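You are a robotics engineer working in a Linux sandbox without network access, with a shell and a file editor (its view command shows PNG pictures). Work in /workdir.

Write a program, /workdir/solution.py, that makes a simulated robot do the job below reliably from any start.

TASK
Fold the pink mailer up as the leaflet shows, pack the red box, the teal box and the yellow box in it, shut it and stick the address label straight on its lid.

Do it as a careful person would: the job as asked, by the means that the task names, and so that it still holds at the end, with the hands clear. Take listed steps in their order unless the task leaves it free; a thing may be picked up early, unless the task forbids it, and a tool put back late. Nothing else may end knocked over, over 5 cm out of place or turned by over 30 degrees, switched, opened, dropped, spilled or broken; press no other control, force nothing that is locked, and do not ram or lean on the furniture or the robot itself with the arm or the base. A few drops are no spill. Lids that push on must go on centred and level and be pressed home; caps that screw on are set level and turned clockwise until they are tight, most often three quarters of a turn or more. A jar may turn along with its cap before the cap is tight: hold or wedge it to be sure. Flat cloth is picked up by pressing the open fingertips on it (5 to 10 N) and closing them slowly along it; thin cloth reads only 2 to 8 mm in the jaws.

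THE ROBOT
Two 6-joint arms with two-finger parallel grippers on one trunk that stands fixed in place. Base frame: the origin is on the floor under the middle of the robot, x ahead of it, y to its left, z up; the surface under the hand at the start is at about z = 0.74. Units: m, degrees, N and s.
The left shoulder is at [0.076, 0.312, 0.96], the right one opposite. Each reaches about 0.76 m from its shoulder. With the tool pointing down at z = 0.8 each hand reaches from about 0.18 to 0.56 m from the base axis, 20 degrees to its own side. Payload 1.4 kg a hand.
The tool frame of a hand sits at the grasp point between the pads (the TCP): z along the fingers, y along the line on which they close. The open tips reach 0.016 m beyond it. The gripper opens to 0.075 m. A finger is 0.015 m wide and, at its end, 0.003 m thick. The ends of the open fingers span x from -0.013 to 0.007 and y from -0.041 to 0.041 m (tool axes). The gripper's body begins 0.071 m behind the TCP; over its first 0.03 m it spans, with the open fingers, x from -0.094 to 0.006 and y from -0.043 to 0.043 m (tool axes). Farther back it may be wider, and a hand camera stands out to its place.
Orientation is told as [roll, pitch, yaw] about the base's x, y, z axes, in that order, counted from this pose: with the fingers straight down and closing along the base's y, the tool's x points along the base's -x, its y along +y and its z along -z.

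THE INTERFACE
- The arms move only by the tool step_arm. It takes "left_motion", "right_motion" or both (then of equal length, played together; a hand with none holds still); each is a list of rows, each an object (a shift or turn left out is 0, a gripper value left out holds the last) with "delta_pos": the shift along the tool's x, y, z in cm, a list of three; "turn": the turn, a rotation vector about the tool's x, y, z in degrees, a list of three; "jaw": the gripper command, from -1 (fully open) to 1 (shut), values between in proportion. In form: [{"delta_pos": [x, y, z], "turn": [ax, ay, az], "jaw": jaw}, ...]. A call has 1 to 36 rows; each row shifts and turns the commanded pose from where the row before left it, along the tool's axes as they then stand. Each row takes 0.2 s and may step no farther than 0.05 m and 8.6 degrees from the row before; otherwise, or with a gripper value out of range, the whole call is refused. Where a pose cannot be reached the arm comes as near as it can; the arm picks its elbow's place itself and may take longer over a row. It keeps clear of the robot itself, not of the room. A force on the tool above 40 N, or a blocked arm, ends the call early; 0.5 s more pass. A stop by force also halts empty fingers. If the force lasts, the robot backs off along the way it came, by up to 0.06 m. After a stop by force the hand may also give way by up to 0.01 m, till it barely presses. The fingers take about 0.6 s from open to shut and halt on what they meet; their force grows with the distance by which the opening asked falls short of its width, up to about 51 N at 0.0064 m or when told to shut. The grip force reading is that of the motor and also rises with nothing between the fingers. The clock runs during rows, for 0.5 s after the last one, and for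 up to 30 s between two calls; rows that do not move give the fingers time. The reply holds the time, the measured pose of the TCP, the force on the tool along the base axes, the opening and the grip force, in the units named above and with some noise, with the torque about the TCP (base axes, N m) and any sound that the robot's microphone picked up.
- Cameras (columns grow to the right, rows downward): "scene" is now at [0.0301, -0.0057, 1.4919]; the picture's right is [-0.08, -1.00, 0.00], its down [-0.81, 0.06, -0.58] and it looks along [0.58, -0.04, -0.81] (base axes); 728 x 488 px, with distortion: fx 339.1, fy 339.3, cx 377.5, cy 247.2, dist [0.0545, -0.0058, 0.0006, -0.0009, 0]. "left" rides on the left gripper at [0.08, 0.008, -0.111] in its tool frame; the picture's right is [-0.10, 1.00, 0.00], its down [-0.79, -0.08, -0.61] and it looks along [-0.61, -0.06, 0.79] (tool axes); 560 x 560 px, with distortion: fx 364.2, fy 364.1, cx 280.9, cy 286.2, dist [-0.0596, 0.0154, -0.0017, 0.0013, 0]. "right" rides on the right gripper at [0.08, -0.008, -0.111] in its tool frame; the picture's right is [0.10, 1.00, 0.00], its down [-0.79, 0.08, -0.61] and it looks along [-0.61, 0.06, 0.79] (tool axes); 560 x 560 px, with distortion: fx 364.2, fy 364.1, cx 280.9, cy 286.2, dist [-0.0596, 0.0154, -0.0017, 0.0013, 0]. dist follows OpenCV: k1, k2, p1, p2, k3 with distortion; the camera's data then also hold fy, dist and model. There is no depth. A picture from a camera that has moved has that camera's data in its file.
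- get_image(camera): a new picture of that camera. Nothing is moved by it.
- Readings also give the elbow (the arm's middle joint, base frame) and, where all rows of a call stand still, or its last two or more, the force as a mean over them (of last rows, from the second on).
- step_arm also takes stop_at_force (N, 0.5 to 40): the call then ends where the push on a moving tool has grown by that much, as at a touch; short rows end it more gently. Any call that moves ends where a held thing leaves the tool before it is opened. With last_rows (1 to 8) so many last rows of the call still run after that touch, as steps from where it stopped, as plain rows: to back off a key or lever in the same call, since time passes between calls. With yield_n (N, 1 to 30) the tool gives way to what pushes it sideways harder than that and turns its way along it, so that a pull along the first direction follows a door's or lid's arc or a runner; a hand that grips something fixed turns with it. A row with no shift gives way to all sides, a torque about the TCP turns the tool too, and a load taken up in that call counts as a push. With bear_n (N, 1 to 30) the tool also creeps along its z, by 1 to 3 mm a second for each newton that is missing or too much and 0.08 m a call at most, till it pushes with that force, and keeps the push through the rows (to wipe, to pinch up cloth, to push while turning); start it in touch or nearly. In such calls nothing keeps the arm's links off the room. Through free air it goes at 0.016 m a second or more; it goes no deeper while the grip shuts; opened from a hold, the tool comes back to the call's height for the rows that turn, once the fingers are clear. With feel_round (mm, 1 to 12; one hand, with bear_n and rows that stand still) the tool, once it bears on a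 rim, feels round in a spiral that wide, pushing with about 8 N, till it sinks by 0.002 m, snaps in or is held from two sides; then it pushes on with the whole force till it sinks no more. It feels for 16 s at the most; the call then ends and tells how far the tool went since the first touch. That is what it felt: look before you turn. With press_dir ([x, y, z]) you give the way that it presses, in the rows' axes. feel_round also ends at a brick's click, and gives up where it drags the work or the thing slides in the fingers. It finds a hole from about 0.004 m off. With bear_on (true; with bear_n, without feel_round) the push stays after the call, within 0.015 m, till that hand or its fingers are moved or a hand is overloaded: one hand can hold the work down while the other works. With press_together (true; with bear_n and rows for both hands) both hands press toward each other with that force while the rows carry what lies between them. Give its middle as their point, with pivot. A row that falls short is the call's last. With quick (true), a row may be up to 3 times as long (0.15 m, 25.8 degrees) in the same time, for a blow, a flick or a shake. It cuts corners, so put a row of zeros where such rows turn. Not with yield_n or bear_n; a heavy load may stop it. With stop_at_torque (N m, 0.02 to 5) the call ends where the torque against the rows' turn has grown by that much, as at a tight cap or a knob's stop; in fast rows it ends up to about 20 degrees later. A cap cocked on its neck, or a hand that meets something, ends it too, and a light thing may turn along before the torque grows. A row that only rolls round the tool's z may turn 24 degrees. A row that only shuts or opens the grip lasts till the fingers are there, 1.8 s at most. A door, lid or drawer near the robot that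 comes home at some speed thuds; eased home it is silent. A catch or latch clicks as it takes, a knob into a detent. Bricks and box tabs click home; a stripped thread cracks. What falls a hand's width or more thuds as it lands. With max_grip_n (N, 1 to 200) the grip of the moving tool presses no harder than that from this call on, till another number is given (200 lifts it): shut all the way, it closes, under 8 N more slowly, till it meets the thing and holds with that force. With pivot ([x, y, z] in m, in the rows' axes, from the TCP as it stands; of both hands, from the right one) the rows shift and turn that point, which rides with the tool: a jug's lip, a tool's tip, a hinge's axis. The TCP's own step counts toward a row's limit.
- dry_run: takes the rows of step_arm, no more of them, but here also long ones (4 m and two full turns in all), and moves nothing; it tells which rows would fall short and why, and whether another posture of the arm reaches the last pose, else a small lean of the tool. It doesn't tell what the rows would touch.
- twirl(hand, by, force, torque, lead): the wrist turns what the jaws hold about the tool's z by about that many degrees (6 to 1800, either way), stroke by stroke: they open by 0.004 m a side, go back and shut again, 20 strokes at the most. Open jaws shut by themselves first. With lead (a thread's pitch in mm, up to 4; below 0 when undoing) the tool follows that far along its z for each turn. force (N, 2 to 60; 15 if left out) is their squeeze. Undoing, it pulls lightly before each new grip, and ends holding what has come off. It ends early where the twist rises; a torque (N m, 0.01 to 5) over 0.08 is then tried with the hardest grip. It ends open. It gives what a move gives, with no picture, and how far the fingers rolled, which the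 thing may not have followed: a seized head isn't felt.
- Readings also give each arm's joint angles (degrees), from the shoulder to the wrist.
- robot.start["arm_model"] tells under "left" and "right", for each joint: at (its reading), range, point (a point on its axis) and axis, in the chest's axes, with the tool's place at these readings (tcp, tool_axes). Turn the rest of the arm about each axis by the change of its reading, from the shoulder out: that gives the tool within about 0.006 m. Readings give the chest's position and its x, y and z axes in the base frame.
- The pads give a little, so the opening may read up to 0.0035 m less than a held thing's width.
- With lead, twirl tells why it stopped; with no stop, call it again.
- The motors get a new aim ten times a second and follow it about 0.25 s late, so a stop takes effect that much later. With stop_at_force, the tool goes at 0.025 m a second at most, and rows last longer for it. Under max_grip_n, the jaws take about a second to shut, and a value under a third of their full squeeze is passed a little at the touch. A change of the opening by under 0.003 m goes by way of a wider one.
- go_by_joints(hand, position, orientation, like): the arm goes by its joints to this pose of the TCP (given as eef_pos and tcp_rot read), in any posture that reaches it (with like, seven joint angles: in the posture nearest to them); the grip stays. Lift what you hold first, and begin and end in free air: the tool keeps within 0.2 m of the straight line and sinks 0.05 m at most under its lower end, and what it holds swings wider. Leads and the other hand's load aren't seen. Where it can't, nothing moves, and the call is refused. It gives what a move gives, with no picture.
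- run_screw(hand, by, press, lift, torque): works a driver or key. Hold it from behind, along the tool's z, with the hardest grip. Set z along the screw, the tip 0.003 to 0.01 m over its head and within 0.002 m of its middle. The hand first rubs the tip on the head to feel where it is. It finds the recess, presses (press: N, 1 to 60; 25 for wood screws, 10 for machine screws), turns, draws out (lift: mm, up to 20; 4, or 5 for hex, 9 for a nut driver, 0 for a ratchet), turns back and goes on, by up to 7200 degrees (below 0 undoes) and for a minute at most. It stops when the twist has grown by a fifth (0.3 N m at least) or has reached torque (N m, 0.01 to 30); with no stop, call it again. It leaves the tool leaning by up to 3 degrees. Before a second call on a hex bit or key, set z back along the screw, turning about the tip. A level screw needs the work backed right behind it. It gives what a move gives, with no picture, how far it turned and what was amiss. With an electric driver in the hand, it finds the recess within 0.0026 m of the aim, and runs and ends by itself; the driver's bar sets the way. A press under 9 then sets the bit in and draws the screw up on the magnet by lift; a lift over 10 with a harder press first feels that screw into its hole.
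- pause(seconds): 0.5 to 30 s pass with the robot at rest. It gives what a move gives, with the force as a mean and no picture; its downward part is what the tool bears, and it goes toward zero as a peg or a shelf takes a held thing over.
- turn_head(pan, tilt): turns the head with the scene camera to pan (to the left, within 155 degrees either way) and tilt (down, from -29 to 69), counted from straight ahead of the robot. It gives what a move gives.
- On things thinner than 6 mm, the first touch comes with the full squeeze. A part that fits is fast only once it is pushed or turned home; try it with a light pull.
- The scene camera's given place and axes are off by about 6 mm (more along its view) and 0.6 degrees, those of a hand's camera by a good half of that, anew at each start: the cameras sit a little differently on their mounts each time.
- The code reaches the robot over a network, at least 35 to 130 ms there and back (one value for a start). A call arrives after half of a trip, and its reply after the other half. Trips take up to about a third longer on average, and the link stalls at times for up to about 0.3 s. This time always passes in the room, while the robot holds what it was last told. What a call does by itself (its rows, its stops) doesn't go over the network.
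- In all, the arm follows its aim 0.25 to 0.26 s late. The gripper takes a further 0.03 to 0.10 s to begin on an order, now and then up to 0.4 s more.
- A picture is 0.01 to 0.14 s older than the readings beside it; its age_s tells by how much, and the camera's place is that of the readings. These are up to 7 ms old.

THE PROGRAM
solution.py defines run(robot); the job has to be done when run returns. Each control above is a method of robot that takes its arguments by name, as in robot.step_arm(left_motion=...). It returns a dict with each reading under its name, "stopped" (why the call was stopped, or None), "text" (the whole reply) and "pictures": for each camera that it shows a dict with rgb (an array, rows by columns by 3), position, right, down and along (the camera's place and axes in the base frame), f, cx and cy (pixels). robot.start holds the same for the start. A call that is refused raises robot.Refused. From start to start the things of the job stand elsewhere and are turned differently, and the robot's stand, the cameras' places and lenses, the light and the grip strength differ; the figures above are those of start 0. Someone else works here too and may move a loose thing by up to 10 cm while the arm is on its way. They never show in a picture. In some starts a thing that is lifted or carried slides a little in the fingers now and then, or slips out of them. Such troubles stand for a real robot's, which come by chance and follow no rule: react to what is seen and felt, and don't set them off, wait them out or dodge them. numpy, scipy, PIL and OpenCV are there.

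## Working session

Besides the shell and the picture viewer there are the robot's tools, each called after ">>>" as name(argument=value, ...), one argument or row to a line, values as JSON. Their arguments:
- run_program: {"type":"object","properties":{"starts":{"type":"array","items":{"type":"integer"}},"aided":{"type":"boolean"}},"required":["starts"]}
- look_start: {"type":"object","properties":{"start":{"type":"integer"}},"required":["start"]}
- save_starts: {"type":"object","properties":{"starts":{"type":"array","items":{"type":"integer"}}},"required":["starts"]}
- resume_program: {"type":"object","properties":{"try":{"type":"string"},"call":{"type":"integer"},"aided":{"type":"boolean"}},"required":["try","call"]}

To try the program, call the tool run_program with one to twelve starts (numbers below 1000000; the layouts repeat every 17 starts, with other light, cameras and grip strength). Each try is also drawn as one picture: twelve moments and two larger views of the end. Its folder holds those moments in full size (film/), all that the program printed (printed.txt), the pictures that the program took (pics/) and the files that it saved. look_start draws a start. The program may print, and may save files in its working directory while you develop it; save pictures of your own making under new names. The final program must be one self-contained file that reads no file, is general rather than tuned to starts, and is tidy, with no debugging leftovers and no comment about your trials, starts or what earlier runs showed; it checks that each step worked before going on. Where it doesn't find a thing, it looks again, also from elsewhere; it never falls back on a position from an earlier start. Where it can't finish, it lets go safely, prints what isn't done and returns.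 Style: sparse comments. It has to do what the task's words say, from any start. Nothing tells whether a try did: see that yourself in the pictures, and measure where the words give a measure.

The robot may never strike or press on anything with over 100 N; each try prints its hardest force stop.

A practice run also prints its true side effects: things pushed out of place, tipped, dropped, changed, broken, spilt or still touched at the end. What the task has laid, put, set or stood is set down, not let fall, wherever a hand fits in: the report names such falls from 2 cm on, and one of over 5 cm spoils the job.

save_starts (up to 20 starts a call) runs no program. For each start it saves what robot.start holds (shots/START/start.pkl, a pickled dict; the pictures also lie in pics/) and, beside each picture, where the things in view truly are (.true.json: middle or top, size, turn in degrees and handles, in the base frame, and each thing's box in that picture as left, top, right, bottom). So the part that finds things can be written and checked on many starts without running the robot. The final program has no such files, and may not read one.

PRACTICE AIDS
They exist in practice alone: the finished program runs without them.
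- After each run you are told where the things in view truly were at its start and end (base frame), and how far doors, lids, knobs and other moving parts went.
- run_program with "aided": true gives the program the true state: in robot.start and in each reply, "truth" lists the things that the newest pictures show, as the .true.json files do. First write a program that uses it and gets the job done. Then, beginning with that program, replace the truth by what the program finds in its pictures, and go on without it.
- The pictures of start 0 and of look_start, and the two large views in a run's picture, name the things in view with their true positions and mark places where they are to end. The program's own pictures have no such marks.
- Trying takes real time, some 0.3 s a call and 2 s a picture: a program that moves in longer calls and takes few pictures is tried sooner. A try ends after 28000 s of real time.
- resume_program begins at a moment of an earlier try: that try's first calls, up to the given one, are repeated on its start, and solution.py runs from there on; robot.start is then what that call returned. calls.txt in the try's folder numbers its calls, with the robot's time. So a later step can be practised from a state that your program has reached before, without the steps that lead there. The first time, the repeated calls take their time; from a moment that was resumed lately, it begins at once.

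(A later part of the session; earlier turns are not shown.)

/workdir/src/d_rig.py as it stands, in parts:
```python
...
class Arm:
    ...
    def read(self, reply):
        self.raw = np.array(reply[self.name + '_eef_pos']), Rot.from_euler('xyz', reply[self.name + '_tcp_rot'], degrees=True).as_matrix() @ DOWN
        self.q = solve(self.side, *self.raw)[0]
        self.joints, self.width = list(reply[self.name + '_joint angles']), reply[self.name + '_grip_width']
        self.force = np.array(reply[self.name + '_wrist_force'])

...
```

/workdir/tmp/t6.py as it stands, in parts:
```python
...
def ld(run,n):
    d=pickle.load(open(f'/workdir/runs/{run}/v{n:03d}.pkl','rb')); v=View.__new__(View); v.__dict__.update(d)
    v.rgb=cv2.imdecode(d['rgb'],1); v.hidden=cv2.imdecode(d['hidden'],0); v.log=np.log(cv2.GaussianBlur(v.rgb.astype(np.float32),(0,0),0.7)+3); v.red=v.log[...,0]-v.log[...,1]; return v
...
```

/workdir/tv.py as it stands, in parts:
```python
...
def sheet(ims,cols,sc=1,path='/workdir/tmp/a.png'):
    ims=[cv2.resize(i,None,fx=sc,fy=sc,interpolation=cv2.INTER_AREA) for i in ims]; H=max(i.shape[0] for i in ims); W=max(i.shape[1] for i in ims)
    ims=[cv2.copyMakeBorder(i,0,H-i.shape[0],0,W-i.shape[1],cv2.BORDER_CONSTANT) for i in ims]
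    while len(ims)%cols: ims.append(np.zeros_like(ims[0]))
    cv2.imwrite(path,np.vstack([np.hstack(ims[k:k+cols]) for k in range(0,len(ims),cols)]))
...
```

```bash
cd /workdir && cat src/g_move.py src/b_model.py
```

```text
FREE = (0, 0, 0)


def estimate(view, state, loose, shapes):
    """The best fit to a scene picture of any of the shapes, near the mailer's last place or else farther off."""
    votes, fits = pinkness(view), []
    for wide in (False, True):
        for k, shape in enumerate(shapes or [{}]):
            free = {**dict.fromkeys(loose, 3), **dict.fromkeys(shape, 7)}
            guess = {**state, **shape}
            if wide:
                guess = locate(view, guess, guess['a'] + np.arange(-60, 61, 5), 0.2)
            for _ in range(2):
                fit = Fit(view, unfold(view, guess, free), {**FLAT, **free}, (0.0005, 0.05), (10, 6, 4, 4))
                guess = {**guess, **{k: fit.state[k] for k in FLAT}}
                fits.append((votes[view.fill(outlines(fit.state)) > 0].sum() * fit.share ** 0.25 * (0.99 if k else 1), fit))
        best = max(fits, key=lambda f: f[0])[1]
        if best.share > 0.88:
            break
    return best


def look(rig, shapes=(), share=0.7):
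    """Updates the mailer's place and the creases that the shapes name. Gives the picture if it agreed."""
    view = rig.view()
    fit = estimate(view, rig.mailer, rig.loose, shapes)
    note('   look', rig.nview, 's', np.array([(fit.state[k] - rig.mailer[k]) * (1000 if k in 'xy' else 1) for k in 'xya']), *[f'{short(k)}{fit.state.get(k, 0):.0f}' for k in sorted(fit.keys[3:])], fit.count, fit.share, '|', mtruth(), angles() if shapes else '')
    if fit.count < 60 or fit.share < share - 0.15 * (fit.count > 180):
        return None
    named = set(FLAT).union(*shapes, [name for name in rig.loose if 'ear' in name])
    rig.mailer = {**rig.mailer, **{name: fit.state[name] for name in named}}
    return view


def peek(m, shapes=({},)):
    """The best fit of any of the shapes to a picture from a frame's hand, if it agrees."""
    rig, view = m.rig, m.rig.view(m.arm)
    fits = [Fit(view, {**rig.mailer, **shape}, {**FLAT, **dict.fromkeys(rig.loose, 3), **dict.fromkeys(shape, 7)}, (0.004, 0.4)) for shape in shapes]
    fit = max(fits, key=lambda fit: fit.share * fit.count ** 0.5)
    note('   peek', rig.nview, m.arm.name[0], np.array([(fit.state[k] - rig.mailer[k]) * (1000 if k in 'xy' else 1) for k in 'xya']), 'e', fit.e * [1000, 1000, 1000, 1, 1, 1], *[f'{short(k)}{fit.state[k]:.0f}' for k in shapes[0]], fit.count, fit.share, '|', mtruth())
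    return fit if fit.count >= 25 and fit.share >= 0.66 and apart(place_of(fit.state), place_of(rig.mailer)) < 0.024 else None


def sight(m, shapes=({},)):
    """Sets a frame to what its hand's camera sees, so that the arm's errors drop out."""
    fit = peek(m, shapes)
    if fit:
        m.thing = dict(zip('xyza', np.insert(place_of(fit.state), 2, 0) - fit.e[[0, 1, 2, 5]]))
    return fit


def verify(rig):
    """Tells whether the head's camera sees the mailer, which must be where it was."""
    before = place_of(rig.mailer)
    seen = look(rig, share=0.6)
    if apart(place_of(rig.mailer), before) > 0.02:
        raise Trouble('the mailer has moved')
    return seen


def check(m):
    """A last look before a hand goes in."""
    if not sight(m):
        if not verify(m.rig) and m.rig.tries < 2:
            raise Trouble('the mailer cannot be seen')
        m.thing = m.rig.mailer


def overlook(rig):
    park(rig, *rig.arms)
    shapes = list(rig.shapes)
    for share in (0.7, 0.65, 0.55):
        view = look(rig, shapes, share)
        if view:
            rig.table, rig.shapes = survey(view, rig.mailer), ()
            return view
        shapes = [{**{name: rig.mailer[name] for name in rig.loose}, **shape} for shape in [*rig.shapes, {}]]
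    raise Hopeless('the mailer is out of sight or out of shape')


def reaching(arm, tip):
    """A hand that leans towards its shoulder as far as it must to get there."""
    out = tip - shoulder(arm.side)
    lean = -unit(bearing(out)) * np.interp(norm(out[:2]), [0.3, 0.42, 0.5, 0.58, 0.65], [0, 8, 18, 33, 48])
    return tool(np.clip(bearing(out), -25, 25), *lean[:2])


LID = 62.5
ON_BLANK = np.vstack([corners((-25, 25), (-175, -122, -60, 0, 60, 122, 175), (0,)), corners((87, 145, 195), (-50, 0, 50), (0,))]) / 1000
ON_FRONT = np.array([-0.058 * X])
ON_LID = corners((-36, 0, 38), (-69, 69), (LID,)) / 1000


def drag(rig, path, spots):
    """Slides the mailer under two fingertips, as far along the path as one hold reaches; else under one, without turning it."""
    if any(arm.load for arm in rig.arms):
        raise Trouble('no hand is free to slide the mailer')
    P = spread(spots + TABLE * Z, path)[0]
    R = [np.array([[reaching(arm, p) for p in row] for row in P]) for arm in rig.arms]
    far = [norm((P - shoulder(arm.side))[..., :2]) for arm in rig.arms]
    ok = [(leeway(rig, arm, P, axes) > 6) & (r < 0.56) for arm, axes, r in zip(rig.arms, R, far)]
    A, B = (balls(arm.side, P, axes) for arm, axes in zip(rig.arms, R))
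    span = norm(spots[:, None] - spots)
    clear = (between(A[:, :, None], B[:, None]) > 0.04) & (A[:, :, None, 4, 1] - B[:, None, :, 4, 1] > 0.1)
    good = np.cumprod(ok[0][:, :, None] & ok[1][:, None] & clear & (span > 0.135), axis=0)
    strain = (good * (np.maximum(far[0] - 0.44, 0)[:, :, None] + np.maximum(far[1] - 0.44, 0)[:, None])).max(0)
    pair = np.unravel_index(np.argmax(good.sum(0) * span - 5 * strain), span.shape)
    n = good[:, pair[0], pair[1]].sum()
    note('drag', spots[pair[0]] * 1000, spots[pair[1]] * 1000, n)
    tracks = {arm: (P[:n, i], axes[:n, i]) for arm, axes, i in zip(rig.arms, R, pair)}
    if n < 2:
        path = path * [1, 1, 0] + path[0] * Z
        p, n = spread(spots.mean(0)[None] + TABLE * Z, path)[0][:, 0], len(path)
        arm = rig.left if p[:, 1].mean() > 0 else rig.right
        tracks = {arm: (p, np.array([reaching(arm, point) for point in p]))}
    travel(rig, {arm: (p[0] + 0.08 * Z, axes[0], SHUT) for arm, (p, axes) in tracks.items()})
    verify(rig)
    rig.move({arm: [(p[0] + 0.012 * Z,)] for arm, (p, axes) in tracks.items()}, free=True)
    rig.move({arm: [(p[0],), (None, None, None, -6 * Z)] for arm, (p, axes) in tracks.items()}, speed=0.05)
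    every = int(np.clip(0.015 / max(norm(np.diff(p, axis=0)).max() for p, axes in tracks.values()), 1, n - 1))
    paths = {}
    for arm, (p, axes) in tracks.items():
        way = np.gradient(p, axis=0)
        push = 3 * way / (norm(way)[:, None] + 1e-6) - 6 * Z
        paths[arm] = [(None, None, None, push[0])] + [(p[k], axes[k], None, push[k]) for k in (*range(every, n - 1, every), n - 1)]
    rig.move(paths, speed=0.2, tag='dragged')
    rig.move({arm: [(None, None, None, -2 * Z), (arm.pose()[0] + 0.07 * Z, None, None, 0 * Z)] for arm in tracks})
    rig.mailer = {**rig.mailer, **dict(zip('xya', path[n * 2 // 3]))}


def work_free(rig):
    """If the gift board lies on the blank, one hand holds it while the other draws the blank out."""
    view = overlook(rig)
    card = morph(view.fill(outlines(rig.mailer)), cv2.MORPH_ERODE, 3)
    dark = view.log[..., 1] < np.median(view.log[card, 1]) - 0.25
    board = morph(tinted(view, 'board') & dark, cv2.MORPH_OPEN, 5) & (view.hidden == 0)
    card = morph(card, cv2.MORPH_DILATE, 15 if rig.tries else 1)
    P = GRID[GRID[:, 0, 0] > rig.table.near + 0.03] + BOARD * Z
    stuck, bare = (P[view.sample(np.uint8(mask), view.project(P)) > 0] for mask in (board & card, morph(board, cv2.MORPH_ERODE, 7)))
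    note('   overlap', len(stuck))
    if len(stuck) < (8 if rig.tries else 20) or rig.tries > 3:
        return True
    stuck = stuck.mean(0) - BOARD * Z
    bare = bare[norm(bare - stuck) < 0.25]
    spots = spread(ON_BLANK + TABLE * Z, place_of(rig.mailer)[None])[0][0]
    pulls = (spots - stuck) * 0.06 / norm(spots - stuck)[:, None]
    axes = np.array([reaching(rig.right, p) for p in spots])
    merit = np.minimum(np.minimum(leeway(rig, rig.right, spots + pulls, axes), leeway(rig, rig.right, spots, axes)), 10)
    k = np.argmax(merit + np.minimum(standing(rig, place_of(rig.mailer) + pulls)[0], 20) / 2 - 40 * abs(norm(spots - stuck) - 0.22))
    pin = bare[np.argmin(np.maximum(norm((bare - shoulder(1))[:, :2]), 0.4) - 0.5 * np.minimum(norm(bare - spots[k]), 0.3) + 0.2 * norm(bare - stuck))]
    note('   free', stuck * 1000, pin * 1000, spots[k] * 1000, merit[k])
    tips = {rig.left: (pin, reaching(rig.left, pin)), rig.right: (spots[k], axes[k])}
    travel(rig, {arm: (p + 0.08 * Z, R, SHUT) for arm, (p, R) in tips.items()})
    rig.move({arm: [(p + 0.012 * Z,)] for arm, (p, R) in tips.items()}, free=True)
    rig.move({arm: [(p,), (None, None, None, -7 * Z)] for arm, (p, R) in tips.items()}, speed=0.05)
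    rig.move({rig.right: [(spots[k] + pulls[k], None, None, 75 * pulls[k] - 7 * Z)]}, speed=0.06, wait=2, tag='drawn')
    rig.move({arm: [(None, None, None, -2 * Z), (arm.pose()[0] + 0.07 * Z, None, None, 0 * Z)] for arm in rig.arms})
    rig.mailer = {**rig.mailer, **dict(zip('xya', place_of(rig.mailer) + 0.75 * pulls[k]))}


def clamp(m, point):
    """Shuts the fingers on card."""
    m.go((*point[:3], None, SHUT), wait=3, tag='clamp')
    if not 0.0006 < m.arm.width < 0.006:
        raise Trouble('the fingers missed the card')


def take(hold):
    m, (above, low) = hold.frame, hold.points[:2]
    m.reach(above)
    check(m)
    m.go((*above[:2], 60), (*above[:2], low[2]), speed=0.08, free=True)
    clamp(m, low)


def let_go(hold):
    above, low = hold.points[:2]
    z = hold.frame.tip()[2]
    hold.frame.go((*low[:2], z, low[3], above[4], FREE), (*low[:2], z), (*above[:2], z + 6), above)


PLACES_ON_FRONT = [(-55, 32), (-45, 32), (-45, 40), (-35, 32), (-35, 40), (-22, 32), (-22, 41)]


def carry(rig, path):
    """Grips the standing front wall and leads the mailer along the path, as far as one grip reaches."""
    hands = [(heading, 0, lean) for heading in (90, -90) for lean in (-25, -10, 0, 15, 30)]
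    ways = [way for arm in rig.arms if not arm.load for flip in (1, -1) for way in grasps(Frame(rig, arm, flip=flip), hands, PLACES_ON_FRONT[1:])]
    spare = np.minimum.accumulate(np.array([way.margin(path) for way in ways]), axis=1)
    counts = (spare > 4).sum(1)
    k = np.argmax([n + min(row[n - 1], 15) / 20 - abs(way.points[0][3][2]) / 200 for n, row, way in zip(counts, spare, ways)] + rig.whim(len(ways)) / 10)
    hold, n = ways[k], counts[k]
    note('carry', hold.arm.name, hold.frame.flip, hold.points[1], n)
    if n < 3:
        raise Trouble('no hand can take the mailer by its front wall')
    take(hold)
    x, y, z, hand = hold.points[1]
    m, path = hold.frame, path[:n]
    off = place_of(m.thing) - path[0]
    off[2] = wrap(off[2])
    things = [{**m.thing, **dict(zip('xya', place))} for place in path + np.linspace(off, 0, n)]
    poses = [m.path([(x, y, max(z + 2, m.tip()[2] - 3), hand)], thing)[0][:2] for thing in things]
    every = max(1, int(1 / max(norm(poses[1][0] - poses[0][0]) / 0.025, abs(path[1, 2] - path[0, 2]) / 6, 0.1)))
    marks, arm = [0, *range(every, n - 1, every), n - 1], hold.arm
    for leg in [marks[:1], *(marks[k:k + 4] for k in range(1, len(marks), 4)), marks[-1:], marks[-1:]]:
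        lag = (arm.aim()[0] - arm.pose()[0]) * [1, 1, 0]
        rig.move({arm: [(poses[k][0] + lag, poses[k][1]) for k in leg]}, tag='led')
    rig.mailer = {**rig.mailer, **dict(zip('xya', path[-1]))}
    m.thing = {**things[-1], 'x': things[-1]['x'] + lag[0], 'y': things[-1]['y'] + lag[1]}
    let_go(hold)


def covered(rig):
    return rig.mailer['back'] + rig.mailer['lid'] > 118


def arrange(rig, *jobs, least=7):
    """Brings the mailer to where the first job can be done, and gives the best ways of doing it."""
    path = None
    for attempt in range(7):
        here = place_of(rig.mailer)
        score = margins(jobs[0], here[None])[0]
        there = path is not None and apart(path[-1], here) < 0.013
        if score.max() > max(least + min(rig.tries, 2) - attempt, min(least, 3)) or there and score.max() > 4:
            best = np.unravel_index(np.argmax(np.minimum(score, 15) + score / 100 + rig.whim(*score.shape)), score.shape)
            note('   ways', *best, score[best])
            return [ways[k] for ways, k in zip(jobs[0], best)]
        spots = ON_LID if covered(rig) else ON_FRONT if rig.mailer['front'] > 35 else ON_BLANK
        path = best_path(rig, jobs, spots)
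        note('goal', path[-1] * [1000, 1000, 1], score.max(), margins(jobs[0], path[-1:]).max(), standing(rig, path)[0].min())
        if spots is ON_FRONT:
            carry(rig, path)
        else:
            drag(rig, path, spots)
        overlook(rig)
    raise Trouble('the mailer could not be brought within reach')


def rect(u0, u1, v0, v1):
    return [(u0, v0), (u1, v0), (u1, v1), (u0, v1)]


def mirrored(half):
    return half + [(u, -v) for u, v in half[::-1]]


def blank():
    """name: parent, a point of the crease, its direction, outline; mm, u towards the lid, v to the left."""
    panels = {
        'base': (None, (0, 0), (0, 1), rect(-56, 56, -90.7, 90.7)),
        'front': ('base', (-56, 0), (0, 1), mirrored([(-56, 88.5), (-117.5, 88.5), (-117.5, 10), (-110, 7), (-107, 1)])),
        'back': ('base', (56, 0), (0, -1), rect(56, 118, -88.5, 88.5)),
        'lid': ('back', (118, 0), (0, -1), rect(118, 227.3, -82.7, 82.7)),
        'flap': ('lid', (227.3, 0), (0, -1), mirrored([(227.3, 78), (265, 78), (274, 75.5), (281, 69), (283.5, 60)]))}
    ear = [(57.5, 88.5), (115.5, 88.5), (115.5, 108), (111, 120), (100, 138.6), (57.5, 138.6)]
    wing = [(120, 82.7), (222, 82.7), (203, 136), (165, 136), (149, 126), (136, 113.5), (124.5, 99)]
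    for n, s in (('L', 1), ('R', -1)):
        for name, parent, v, shape in (
                ('front ear', 'front', 88.5, [(-u, v) for u, v in ear]), ('back ear', 'back', 88.5, ear),
                ('outer', 'base', 90.7, rect(-57, 57, 90.7, 152.3)), ('top', n + 'outer', 152.3, rect(-54, 54, 152.3, 157)),
                ('inner', n + 'top', 157, [(-53.6, 157), (53.6, 157), (50.8, 217), (-50.8, 217)]), ('wing', 'lid', 82.7, wing)):
            panels[n + name] = (parent, (0, s * v), (s, 0), [(u, s * w) for u, w in shape])
    return panels


PANELS = blank()
NAMES = list(PANELS)
HOME = {'x': 0, 'y': 0, 'a': 0}
SIDES = {1: 'L', -1: 'R'}


def rim_samples():
    out = []
    for i, (_, _, _, shape) in enumerate(PANELS.values()):
        shape = np.array(shape, float)
        for a, b in zip(shape, np.roll(shape, -1, 0)):
            n = int(norm(b - a) / 5)
            out += [[i, *(a + (b - a) * (k + 0.5) / n), 0, *((b - a) / norm(b - a)), 0] for k in range(n)]
    out = np.array(out)
    return out[:, 0].astype(int), out[:, 1:4] / 1000, out[:, 4:]


RIM_PANEL, RIM, RIM_DIR = rim_samples()


def frames(state):
    """Pose of each panel; state holds x, y, a (the way to the lid) and the angles of the creases."""
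    out = {'base': (turn(Z, state['a']), np.array([state['x'], state['y'], TABLE + 0.0008]))}
    for name in NAMES[1:]:
        parent, at, axis, _ = PANELS[name]
        R, t = out[parent]
        if state.get(name):
            Q, at = turn([*axis, 0], state[name]), np.array([*at, 0]) / 1000
            R, t = R @ Q, t + R @ (at - Q @ at)
        out[name] = (R, t)
    return out


def outlines(state):
    return [np.array(PANELS[name][3]) / 1000 @ R[:, :2].T + t for name, (R, t) in frames(state).items()]


def spot(state, name, u, v):
    """Where a point of a panel is, in mm from the middle of the base."""
    R, t = frames({**state, **HOME})[name]
    return R @ [u, v, 0] + (t - TABLE * Z) * 1000


def rim(state):
    R, t = (np.array(x)[RIM_PANEL] for x in zip(*frames(state).values()))
    return np.einsum('nij,nj->ni', R, RIM) + t, np.einsum('nij,nj->ni', R, RIM_DIR)


def surface(state, names=NAMES):
    """Points all over the panels."""
    k = np.linspace(0, 1, 6)[:, None, None]
    P = rim(state)[0]
    return np.vstack([(P[RIM_PANEL == i][::2] * k + P[RIM_PANEL == i].mean(0) * (1 - k)).reshape(-1, 3) for i in map(NAMES.index, names)])
```

```bash
cd /workdir && cat w.py; for s in 31 46; do python3 w.py 098 $s 'shut the lid' 0 | cut -c1-220; echo; done
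```

```text
import sys,re
run,s,step=sys.argv[1:4]; k=int(sys.argv[4]) if len(sys.argv)>4 else 0
L=open(f'/workdir/runs/{run}_start{s}/log.txt').read().split('\n-- '); B=[b for b in L if b.startswith(step)][k]
keep=sys.argv[5].split(',') if len(sys.argv)>5 else None
print('##',s,step,k)
for l in B.split('\n')[1:]:
    t=l.split()[0] if l.split() else ''
    if t in ('led','look','peek','miss','ways','goal','carry','!!') or keep and t not in keep+['TROUBLE','>>','==']: continue
    l=re.sub(r' (LID|TF)-?\d+','',l); l=re.sub(r'M-?\d+,-?\d+,-?\d+','',l); l=re.sub(r'== .*view \d+','==',l); print(re.sub(r' +',' ',l.replace(' | ',' ').replace(' c [',' [').replace('] d [','][').replace(' w ',' ').replace(' F [',' ['))[:120])
## 31 shut the lid 0
clamp l [-56 -49 31][0 1 0] 1.1 [-2 1 0] BW87
lower l [-36 4 72][-4 0 6] 0 [1 2 1] 
off l [14 3 161][-1 2 -1] 0 [-2 -3 -1] BW87
fork l [18 3 61][2 -1 0] 74.8 [1 0 2] BW87
crease r [-92 7 99][0 0 -1] 69.7 [0 1 1] BW87
crease r [-90 7 61][-1 0 -1] 69.7 [-1 -1 1] BW87
crease r [-86 7 42][3 -1 4] 69.7 [-2 1 3] BW89
crease r [-71 6 29][8 -4 9] 69.7 [-4 1 3] BW91
crease r [-96 7 26][1 -1 1] 69.7 [1 -1 -1] BW91
away r [-117 8 57][0 0 1] 69.7 [1 0 -2] BW91
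edge r [-102 8 57][-4 0 -5] 69.6 [-2 1 -1] BW91
 back [25.2 -1.4 61.9] [24.3 0.1 61.4]
edge r [-88 7 57][-1 1 -3] 69.7 [-3 2 0] BW91
 back [27.3 -1.3 68] [26.9 0.1 65.9]
edge r [-64 6 62][4 0 1] 69.7 [0 0 1] BW91
 back [30.7 0.4 72.7] [32 0.1 71.9]
edge r [-42 4 71][6 0 0] 69.7 [-2 0 -2] BW91
 back [31.6 0.8 76] [34.4 0.1 74.1]
down l [23 3 70][3 1 9] 74.8 [3 0 3] BW91
 front [-48.2 0.8 69.1] 102.72
down l [19 3 64][6 1 11] 74.8 [5 2 6] BW91
 front [-58.1 3.3 64.3] 94.54
down l [19 3 64][6 1 11] 74.8 [5 -1 8] BW91
 front [-58.4 3.4 64] 93.79
down l [19 3 64][6 1 10] 74.9 [6 0 10] BW91
 front [-58.5 3.3 64] 92.91
down l [19 3 64][7 1 9] 74.9 [5 2 11] BW91
 front [-58.5 3.3 63.9] 92.25
out r [-87 7 77][1 -1 0] 69.7 [1 -2 -1] BW91
home l [19 3 55][6 3 4] 74.8 [3 2 9] BW91
off l [34 3 131][0 -1 1] 74.8 [1 0 0] BW91
== BW91 t[27 -42 12]0/0? y[12 32 11]4/0? r[-29 6 11]-174/0? a[-406 -210 75]-73/0

## 46 shut the lid 0
clamp l [-57 43 32][-1 -1 -1] 1.2 [-1 2 0] BW87
lower l [-35 0 71][-3 0 4] 0 [1 3 0] BW87
off l [15 0 159][2 -3 -1] 0 [0 -2 -1] BW87
fork l [19 0 60][1 -2 2] 74.8 [1 1 1] BW87
crease r [-99 2 98][2 2 1] 70.1 [0 0 1] BW87
crease r [-97 2 60][0 3 0] 70 [-1 0 2] BW87
crease r [-93 2 41][7 0 6] 70.1 [-1 0 6] BW89
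crease r [-78 2 28][11 -2 11] 70.1 [-7 2 11] BW91
crease r [-103 2 25][4 1 3] 70.1 [0 -1 0] BW91
away r [-124 2 56][2 1 3] 70.1 [1 0 -2] BW91
edge r [-109 2 56][-3 1 -4] 70.1 [-2 1 0] BW91
 back [22.1 -1.3 63] [24.3 0 61.4]
edge r [-95 2 56][-1 1 -2] 70.1 [-3 2 1] BW91
 back [25.2 -0.5 68] [26.9 0 66]
edge r [-71 2 61][5 1 2] 70.1 [-3 0 0] BW91
 back [30.4 0.6 73.8] [32 0 72]
edge r [-49 2 70][4 1 0] 70.1 [-3 1 -1] BW91
 back [30.5 0.9 77.6] [34.4 0 74.1]
down l [24 0 68][-2 1 10] 74.8 [4 1 4] BW91
 front [-47.9 1.4 70.5] 103.83
down l [20 0 62][1 1 12] 74.8 [5 2 7] BW91
 front [-57.8 3.6 64.9] 95.99
down l [20 0 62][1 0 12] 74.8 [6 0 9] BW91
 front [-58.2 3.7 64.5] 95.53
down l [20 0 62][1 1 11] 74.9 [7 2 10] BW91
 front [-58.2 3.8 64.5] 94.62
down l [20 0 62][1 1 11] 74.9 [6 1 13] BW91
 front [-58.2 3.7 64.5] 94.06
out r [-94 2 76][2 1 1] 70.1 [1 -2 -1] BW91
home l [19 0 53][4 3 6] 74.6 [4 2 9] BW91
off l [35 -1 129][-1 1 1] 74.8 [0 1 -1] BW91
== BW91 t[20 -40 12]85/0? y[25 24 11]85/0? r[-27 4 11]-4/0? a[-386 -109 75]-99/0
```

```bash
cd /workdir && cat > x.py <<'E'
import sys,re
run,s,step=sys.argv[1:4]; k=int(sys.argv[4]) if len(sys.argv)>4 else 0
import glob
L=open(glob.glob(f'/workdir/runs/{run}_start{s}/log.txt')[0]).read().split('\n-- '); B=[b for b in L if b.startswith(step)][k]
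keep=sys.argv[5].split(',') if len(sys.argv)>5 else None
print('##',s,step,k)
for l in B.split('\n')[1:]:
    t=l.split()[0] if l.split() else ''
    if t in ('led','miss','clamp') or keep and t not in keep+['TROUBLE','>>','==']: continue
    l=re.sub(r'== .*view \d+','==',l); print(re.sub(r' +',' ',l.replace(' | ',' ').replace(' c [',' [').replace('] d [','][').replace(' w ',' ').replace(' F [',' ['))[:170])
E
for s in 31 46 36; do python3 x.py 098 $s 'shut the lid' 0 crease,edge,down,front,out,home,off,peek,look| tail -24; done; cat tv.py tmp/t6.py
```

```text
crease r [-90 7 61][-1 0 -1] 69.7 [-1 -1 1] M364,-55,70 BW87 LID92 TF12
crease r [-86 7 42][3 -1 4] 69.7 [-2 1 3] M366,-53,70 BW89 LID89 TF42
crease r [-71 6 29][8 -4 9] 69.7 [-4 1 3] M375,-44,67 BW91 LID86 TF72
crease r [-96 7 26][1 -1 1] 69.7 [1 -1 -1] M375,-44,67 BW91 LID87 TF41
edge r [-102 8 57][-4 0 -5] 69.6 [-2 1 -1] M372,-49,67 BW91 LID76 TF40
edge r [-88 7 57][-1 1 -3] 69.7 [-3 2 0] M372,-48,67 BW91 LID66 TF67
edge r [-64 6 62][4 0 1] 69.7 [0 0 1] M371,-49,68 BW91 LID54 TF103
edge r [-42 4 71][6 0 0] 69.7 [-2 0 -2] M370,-51,68 BW91 LID46 TF128
down l [23 3 70][3 1 9] 74.8 [3 0 3] M370,-53,68 BW91 LID48 TF127
 front [-48.2 0.8 69.1] 102.72
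down l [19 3 64][6 1 11] 74.8 [5 2 6] M370,-53,67 BW91 LID56 TF119
 front [-58.1 3.3 64.3] 94.54
down l [19 3 64][6 1 11] 74.8 [5 -1 8] M370,-53,67 BW91 LID56 TF118
 front [-58.4 3.4 64] 93.79
down l [19 3 64][6 1 10] 74.9 [6 0 10] M370,-53,67 BW91 LID56 TF118
 front [-58.5 3.3 64] 92.91
down l [19 3 64][7 1 9] 74.9 [5 2 11] M370,-53,67 BW91 LID56 TF118
 front [-58.5 3.3 63.9] 92.25
out r [-87 7 77][1 -1 0] 69.7 [1 -2 -1] M370,-51,68 BW91 LID68 TF105
home l [19 3 55][6 3 4] 74.8 [3 2 9] M370,-51,68 BW91 LID82 TF100
off l [34 3 131][0 -1 1] 74.8 [1 0 0] M369,-54,67 BW91 LID82 TF100
 peek 114 r [1.2 -8.9 -3.1] e [0 0.4 0.6 0 -0.1 0] LID90 F88 182 0.77 M369,-54,67
 look 115 s [3.5 -7.6 -2.7] 491 0.98 M369,-54,67 
== M369,-54,67 BW91 LID82 TF100 t[27 -42 12]0/0? y[12 32 11]4/0? r[-29 6 11]-174/0? a[-406 -210 75]-73/0
crease r [-97 2 60][0 3 0] 70 [-1 0 2] M336,-71,69 BW87 LID92 TF12
crease r [-93 2 41][7 0 6] 70.1 [-1 0 6] M338,-66,70 BW89 LID89 TF44
crease r [-78 2 28][11 -2 11] 70.1 [-7 2 11] M346,-53,70 BW91 LID87 TF67
crease r [-103 2 25][4 1 3] 70.1 [0 -1 0] M346,-53,70 BW91 LID87 TF39
edge r [-109 2 56][-3 1 -4] 70.1 [-2 1 0] M342,-59,69 BW91 LID76 TF36
edge r [-95 2 56][-1 1 -2] 70.1 [-3 2 1] M342,-57,69 BW91 LID67 TF62
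edge r [-71 2 61][5 1 2] 70.1 [-3 0 0] M342,-56,70 BW91 LID53 TF99
edge r [-49 2 70][4 1 0] 70.1 [-3 1 -1] M341,-59,70 BW91 LID45 TF123
down l [24 0 68][-2 1 10] 74.8 [4 1 4] M338,-66,70 BW91 LID48 TF128
 front [-47.9 1.4 70.5] 103.83
down l [20 0 62][1 1 12] 74.8 [5 2 7] M339,-65,69 BW91 LID55 TF120
 front [-57.8 3.6 64.9] 95.99
down l [20 0 62][1 0 12] 74.8 [6 0 9] M339,-65,69 BW91 LID56 TF119
 front [-58.2 3.7 64.5] 95.53
down l [20 0 62][1 1 11] 74.9 [7 2 10] M339,-65,69 BW91 LID56 TF119
 front [-58.2 3.8 64.5] 94.62
down l [20 0 62][1 1 11] 74.9 [6 1 13] M339,-65,69 BW91 LID56 TF119
 front [-58.2 3.7 64.5] 94.06
out r [-94 2 76][2 1 1] 70.1 [1 -2 -1] M339,-62,70 BW91 LID69 TF105
home l [19 0 53][4 3 6] 74.6 [4 2 9] M339,-62,70 BW91 LID82 TF101
off l [35 -1 129][-1 1 1] 74.8 [0 1 -1] M339,-63,70 BW91 LID82 TF101
 peek 119 r [-3.1 -11.8 0.3] e [0.1 0.5 1.1 -0.5 -0.2 0] LID91 F88 189 0.8 M339,-63,70
 look 120 s [-2.6 -8.7 0.2] 417 1 M339,-63,70 
== M339,-63,70 BW91 LID82 TF101 t[20 -40 12]85/0? y[25 24 11]85/0? r[-27 4 11]-4/0? a[-386 -109 75]-99/0
 look 118 s [-1.5 -3 0] LW93 RW90 B89 F-0 LID-0 463 0.99 M351,12,80 
 peek 119 l [-2.8 -3.3 -0.2] e [0.1 0.1 0.1 -0.1 -0.1 0] 129 0.9 M351,12,80
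off l [16 2 160][1 1 -1] 0 [-1 -2 0] M350,13,80 BW88 LWT87 LID44 TF5
 peek 120 r [-3 -1.5 -0.6] e [0.1 0.1 -0.4 0 -0.1 0] 146 0.86 M350,13,80
 peek 121 l [0.5 -2.4 -0.2] e [0 0.1 0.7 0 0 0] 84 0.63 M350,13,80
crease r [-102 4 100][-3 2 -1] 70.3 [-1 0 0] M351,6,81 BW88 LWT87 LID80 TF5
crease r [-100 4 62][-3 2 1] 70.3 [-1 0 1] M351,6,81 BW88 LWT87 LID90 TF8
crease r [-96 4 43][0 3 4] 70.3 [-1 0 4] M351,6,80 BW89 LWT87 LID89 TF31
crease r [-81 4 30][4 2 7] 70.3 [-4 1 3] M355,15,80 BW89 LWT87 LID88 TF53
crease r [-106 4 27][1 1 3] 70.3 [1 0 0] M355,15,80 BW90 LWT87 LID89 TF34
edge r [-112 4 58][0 1 0] 70.3 [-2 0 1] M354,10,80 BW90 LWT87 LID79 TF25
edge r [-98 4 58][-2 2 -2] 70.3 [-3 0 2] M354,14,79 BW90 LWT87 LID73 TF46
edge r [-74 4 63][1 1 -1] 70.3 [-2 1 1] M354,15,80 BW90 LWT87 LID59 TF84
edge r [-52 3 72][1 3 -1] 70.3 [-3 0 0] M352,10,80 BW90 LWT87 LID48 TF112
down l [25 2 69][-1 3 8] 74.7 [3 1 2] M350,2,79 BW90 LWT87 LID51 TF119
 front [-51.3 4.4 69.3] 101.96
down l [22 2 64][1 3 6] 74.7 [3 3 4] M350,5,79 BW90 LWT87 LID65 TF114
 front [-54.7 6.1 66.8] 88.85
out r [-97 4 78][-2 5 0] 70.3 [0 0 -1] M351,9,79 BW90 LWT87 LID77 TF100
home l [21 2 54][7 2 -3] 74.7 [2 1 6] M351,9,79 BW90 LWT87 LID92 TF87
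off l [36 2 130][1 1 0] 74.7 [0 0 -1] M351,9,79 BW90 LWT87 LID92 TF87
 peek 124 r [-0.5 -6.8 -0.9] e [0 0.3 -1 0 -0.1 0] LID90 F88 209 0.9 M351,9,79
 look 125 s [0 -4.9 -0.4] 551 1 M351,9,79 
== M351,9,79 BW90 LWT87 LID92 TF87 t[28 -41 12]-179/0? y[27 26 11]-179/0? r[-27 -2 11]4/0? a[-338 -148 75]-64/0
import pickle,glob,sys,os,json,time
for f in sorted(glob.glob('/workdir/src/*.py')):
    exec(compile(open(f).read(),f,'exec'))
np.set_printoptions(precision=4,suppress=True,linewidth=200)
def draw(v,S,fit=None,sc=1):
    im=cv2.resize(v.rgb[:,:,::-1].copy(),None,fx=sc,fy=sc,interpolation=cv2.INTER_CUBIC); e=None if fit is None else fit.e
    cs,_=cv2.findContours(cv2.resize(v.hidden,None,fx=sc,fy=sc),cv2.RETR_LIST,cv2.CHAIN_APPROX_NONE); cv2.drawContours(im,cs,-1,(0,200,200),1)
    for p in v.project(rim(S)[0],e): cv2.circle(im,tuple(np.clip((p+.5)*sc,-9999,9999).astype(int).tolist()),1,(255,80,0),-1)
    if fit is not None and fit.count:
        for p,r in zip(fit.edges[1],fit.edges[3]): cv2.circle(im,tuple(((p+.5)*sc).astype(int).tolist()),1,(0,255,0) if abs(r)<2 else (0,0,255),-1)
    return im
def sheet(ims,cols,sc=1,path='/workdir/tmp/a.png'):
    ims=[cv2.resize(i,None,fx=sc,fy=sc,interpolation=cv2.INTER_AREA) for i in ims]; H=max(i.shape[0] for i in ims); W=max(i.shape[1] for i in ims)
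    ims=[cv2.copyMakeBorder(i,0,H-i.shape[0],0,W-i.shape[1],cv2.BORDER_CONSTANT) for i in ims]
    while len(ims)%cols: ims.append(np.zeros_like(ims[0]))
    cv2.imwrite(path,np.vstack([np.hstack(ims[k:k+cols]) for k in range(0,len(ims),cols)]))
def load(run,n):
    d=pickle.load(open(glob.glob(f'/workdir/runs/{run}*/v{n:03d}.pkl')[0],'rb')); v=View.__new__(View); v.__dict__.update(d)
    v.rgb=cv2.imdecode(d['rgb'],1); v.hidden=cv2.imdecode(d['hidden'],0); v.log=np.log(cv2.GaussianBlur(v.rgb.astype(np.float32),(0,0),0.7)+3); v.red=v.log[...,0]-v.log[...,1]; return v
TN={'front':'front wall','back':'back wall','lid':'lid','flap':'tuck flap'}
for n,w in (('L','left '),('R','right ')): TN.update({n+'front ear':w+'front ear',n+'back ear':w+'back ear',n+'outer':w+'outer wall',n+'top':w+'wall top',n+'inner':w+'inner wall',n+'wing':w+'lid wing'})
def tstate(v): return {**v.state,**{k:v.truth[t]['now'] for k,t in TN.items() if t in v.truth}}
def shot(s):
    st=pickle.load(open(f'/workdir/shots/{s}/start.pkl','rb')); v=View(st['pictures']['scene']); arms=Arm('left',st),Arm('right',st); v.hide(arms[0].parts()+arms[1].parts())
    T={t['name']:t for t in (lambda j: j if isinstance(j,list) else j.get('things',j))(json.load(open(glob.glob(f'/workdir/shots/{s}/pics/*scene.true.json')[0])))}
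    return v,T
exec(open('/workdir/tv.py').read())
import re
def views(run):
    for f in sorted(glob.glob(f'runs/{run}/v*.pkl')):
        yield int(f[-7:-4]), pickle.load(open(f,'rb'))
def ld(run,n):
    d=pickle.load(open(f'/workdir/runs/{run}/v{n:03d}.pkl','rb')); v=View.__new__(View); v.__dict__.update(d)
    v.rgb=cv2.imdecode(d['rgb'],1); v.hidden=cv2.imdecode(d['hidden'],0); v.log=np.log(cv2.GaussianBlur(v.rgb.astype(np.float32),(0,0),0.7)+3); v.red=v.log[...,0]-v.log[...,1]; return v
def boxviews(name):
    for s in (17,18,19,20,21,22,23,24,27,29,30,32):
        run=f'095_start{s}'; 
        for n,d in views(run):
            t=d['truth'].get(name+' box')
            if n>60 and d['cam']=='left' and t and np.hypot(*(np.array(t['centre'])-d['hands'][0][0][0])[:2])<0.02 and d['hands'][0][1]>0.06: yield run,n
```

```bash
cd /workdir && ls runs/098_start31 | head -20; ls runs/098_start31/film; ls runs | tail -14
```

```text
calls.txt
film
film.png
log.txt
pics
printed.txt
solution.py
state.pkl
v001.pkl
v002.pkl
v003.pkl
v004.pkl
v005.pkl
v006.pkl
v007.pkl
v008.pkl
v009.pkl
v010.pkl
v011.pkl
v012.pkl
00_0s.png
01_71s.png
02_168s.png
03_319s.png
04_438s.png
05_566s.png
06_615s.png
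07_660s.png
08_738s.png
09_837s.png
10_856s.png
11_911s.png
096_start0
097_start0
098_start25
098_start26
098_start28
098_start31
098_start33
098_start36
098_start37
098_start40
098_start41
098_start44
098_start46
098_start47
```

```bash
cd /workdir && cat > tmp/u1.py <<'E'
exec(open('/workdir/tmp/t6.py').read())
ims=[]
for run,ns in (('098_start31',(112,113,114)),('098_start46',(117,118,119)),('098_start36',(122,123,124))):
    for n in ns:
        v=ld(run,n); ims.append(v.rgb[:,:,::-1].copy())
sheet(ims,3,0.85)
E
python3 tmp/u1.py
```

```text
(no output)
```

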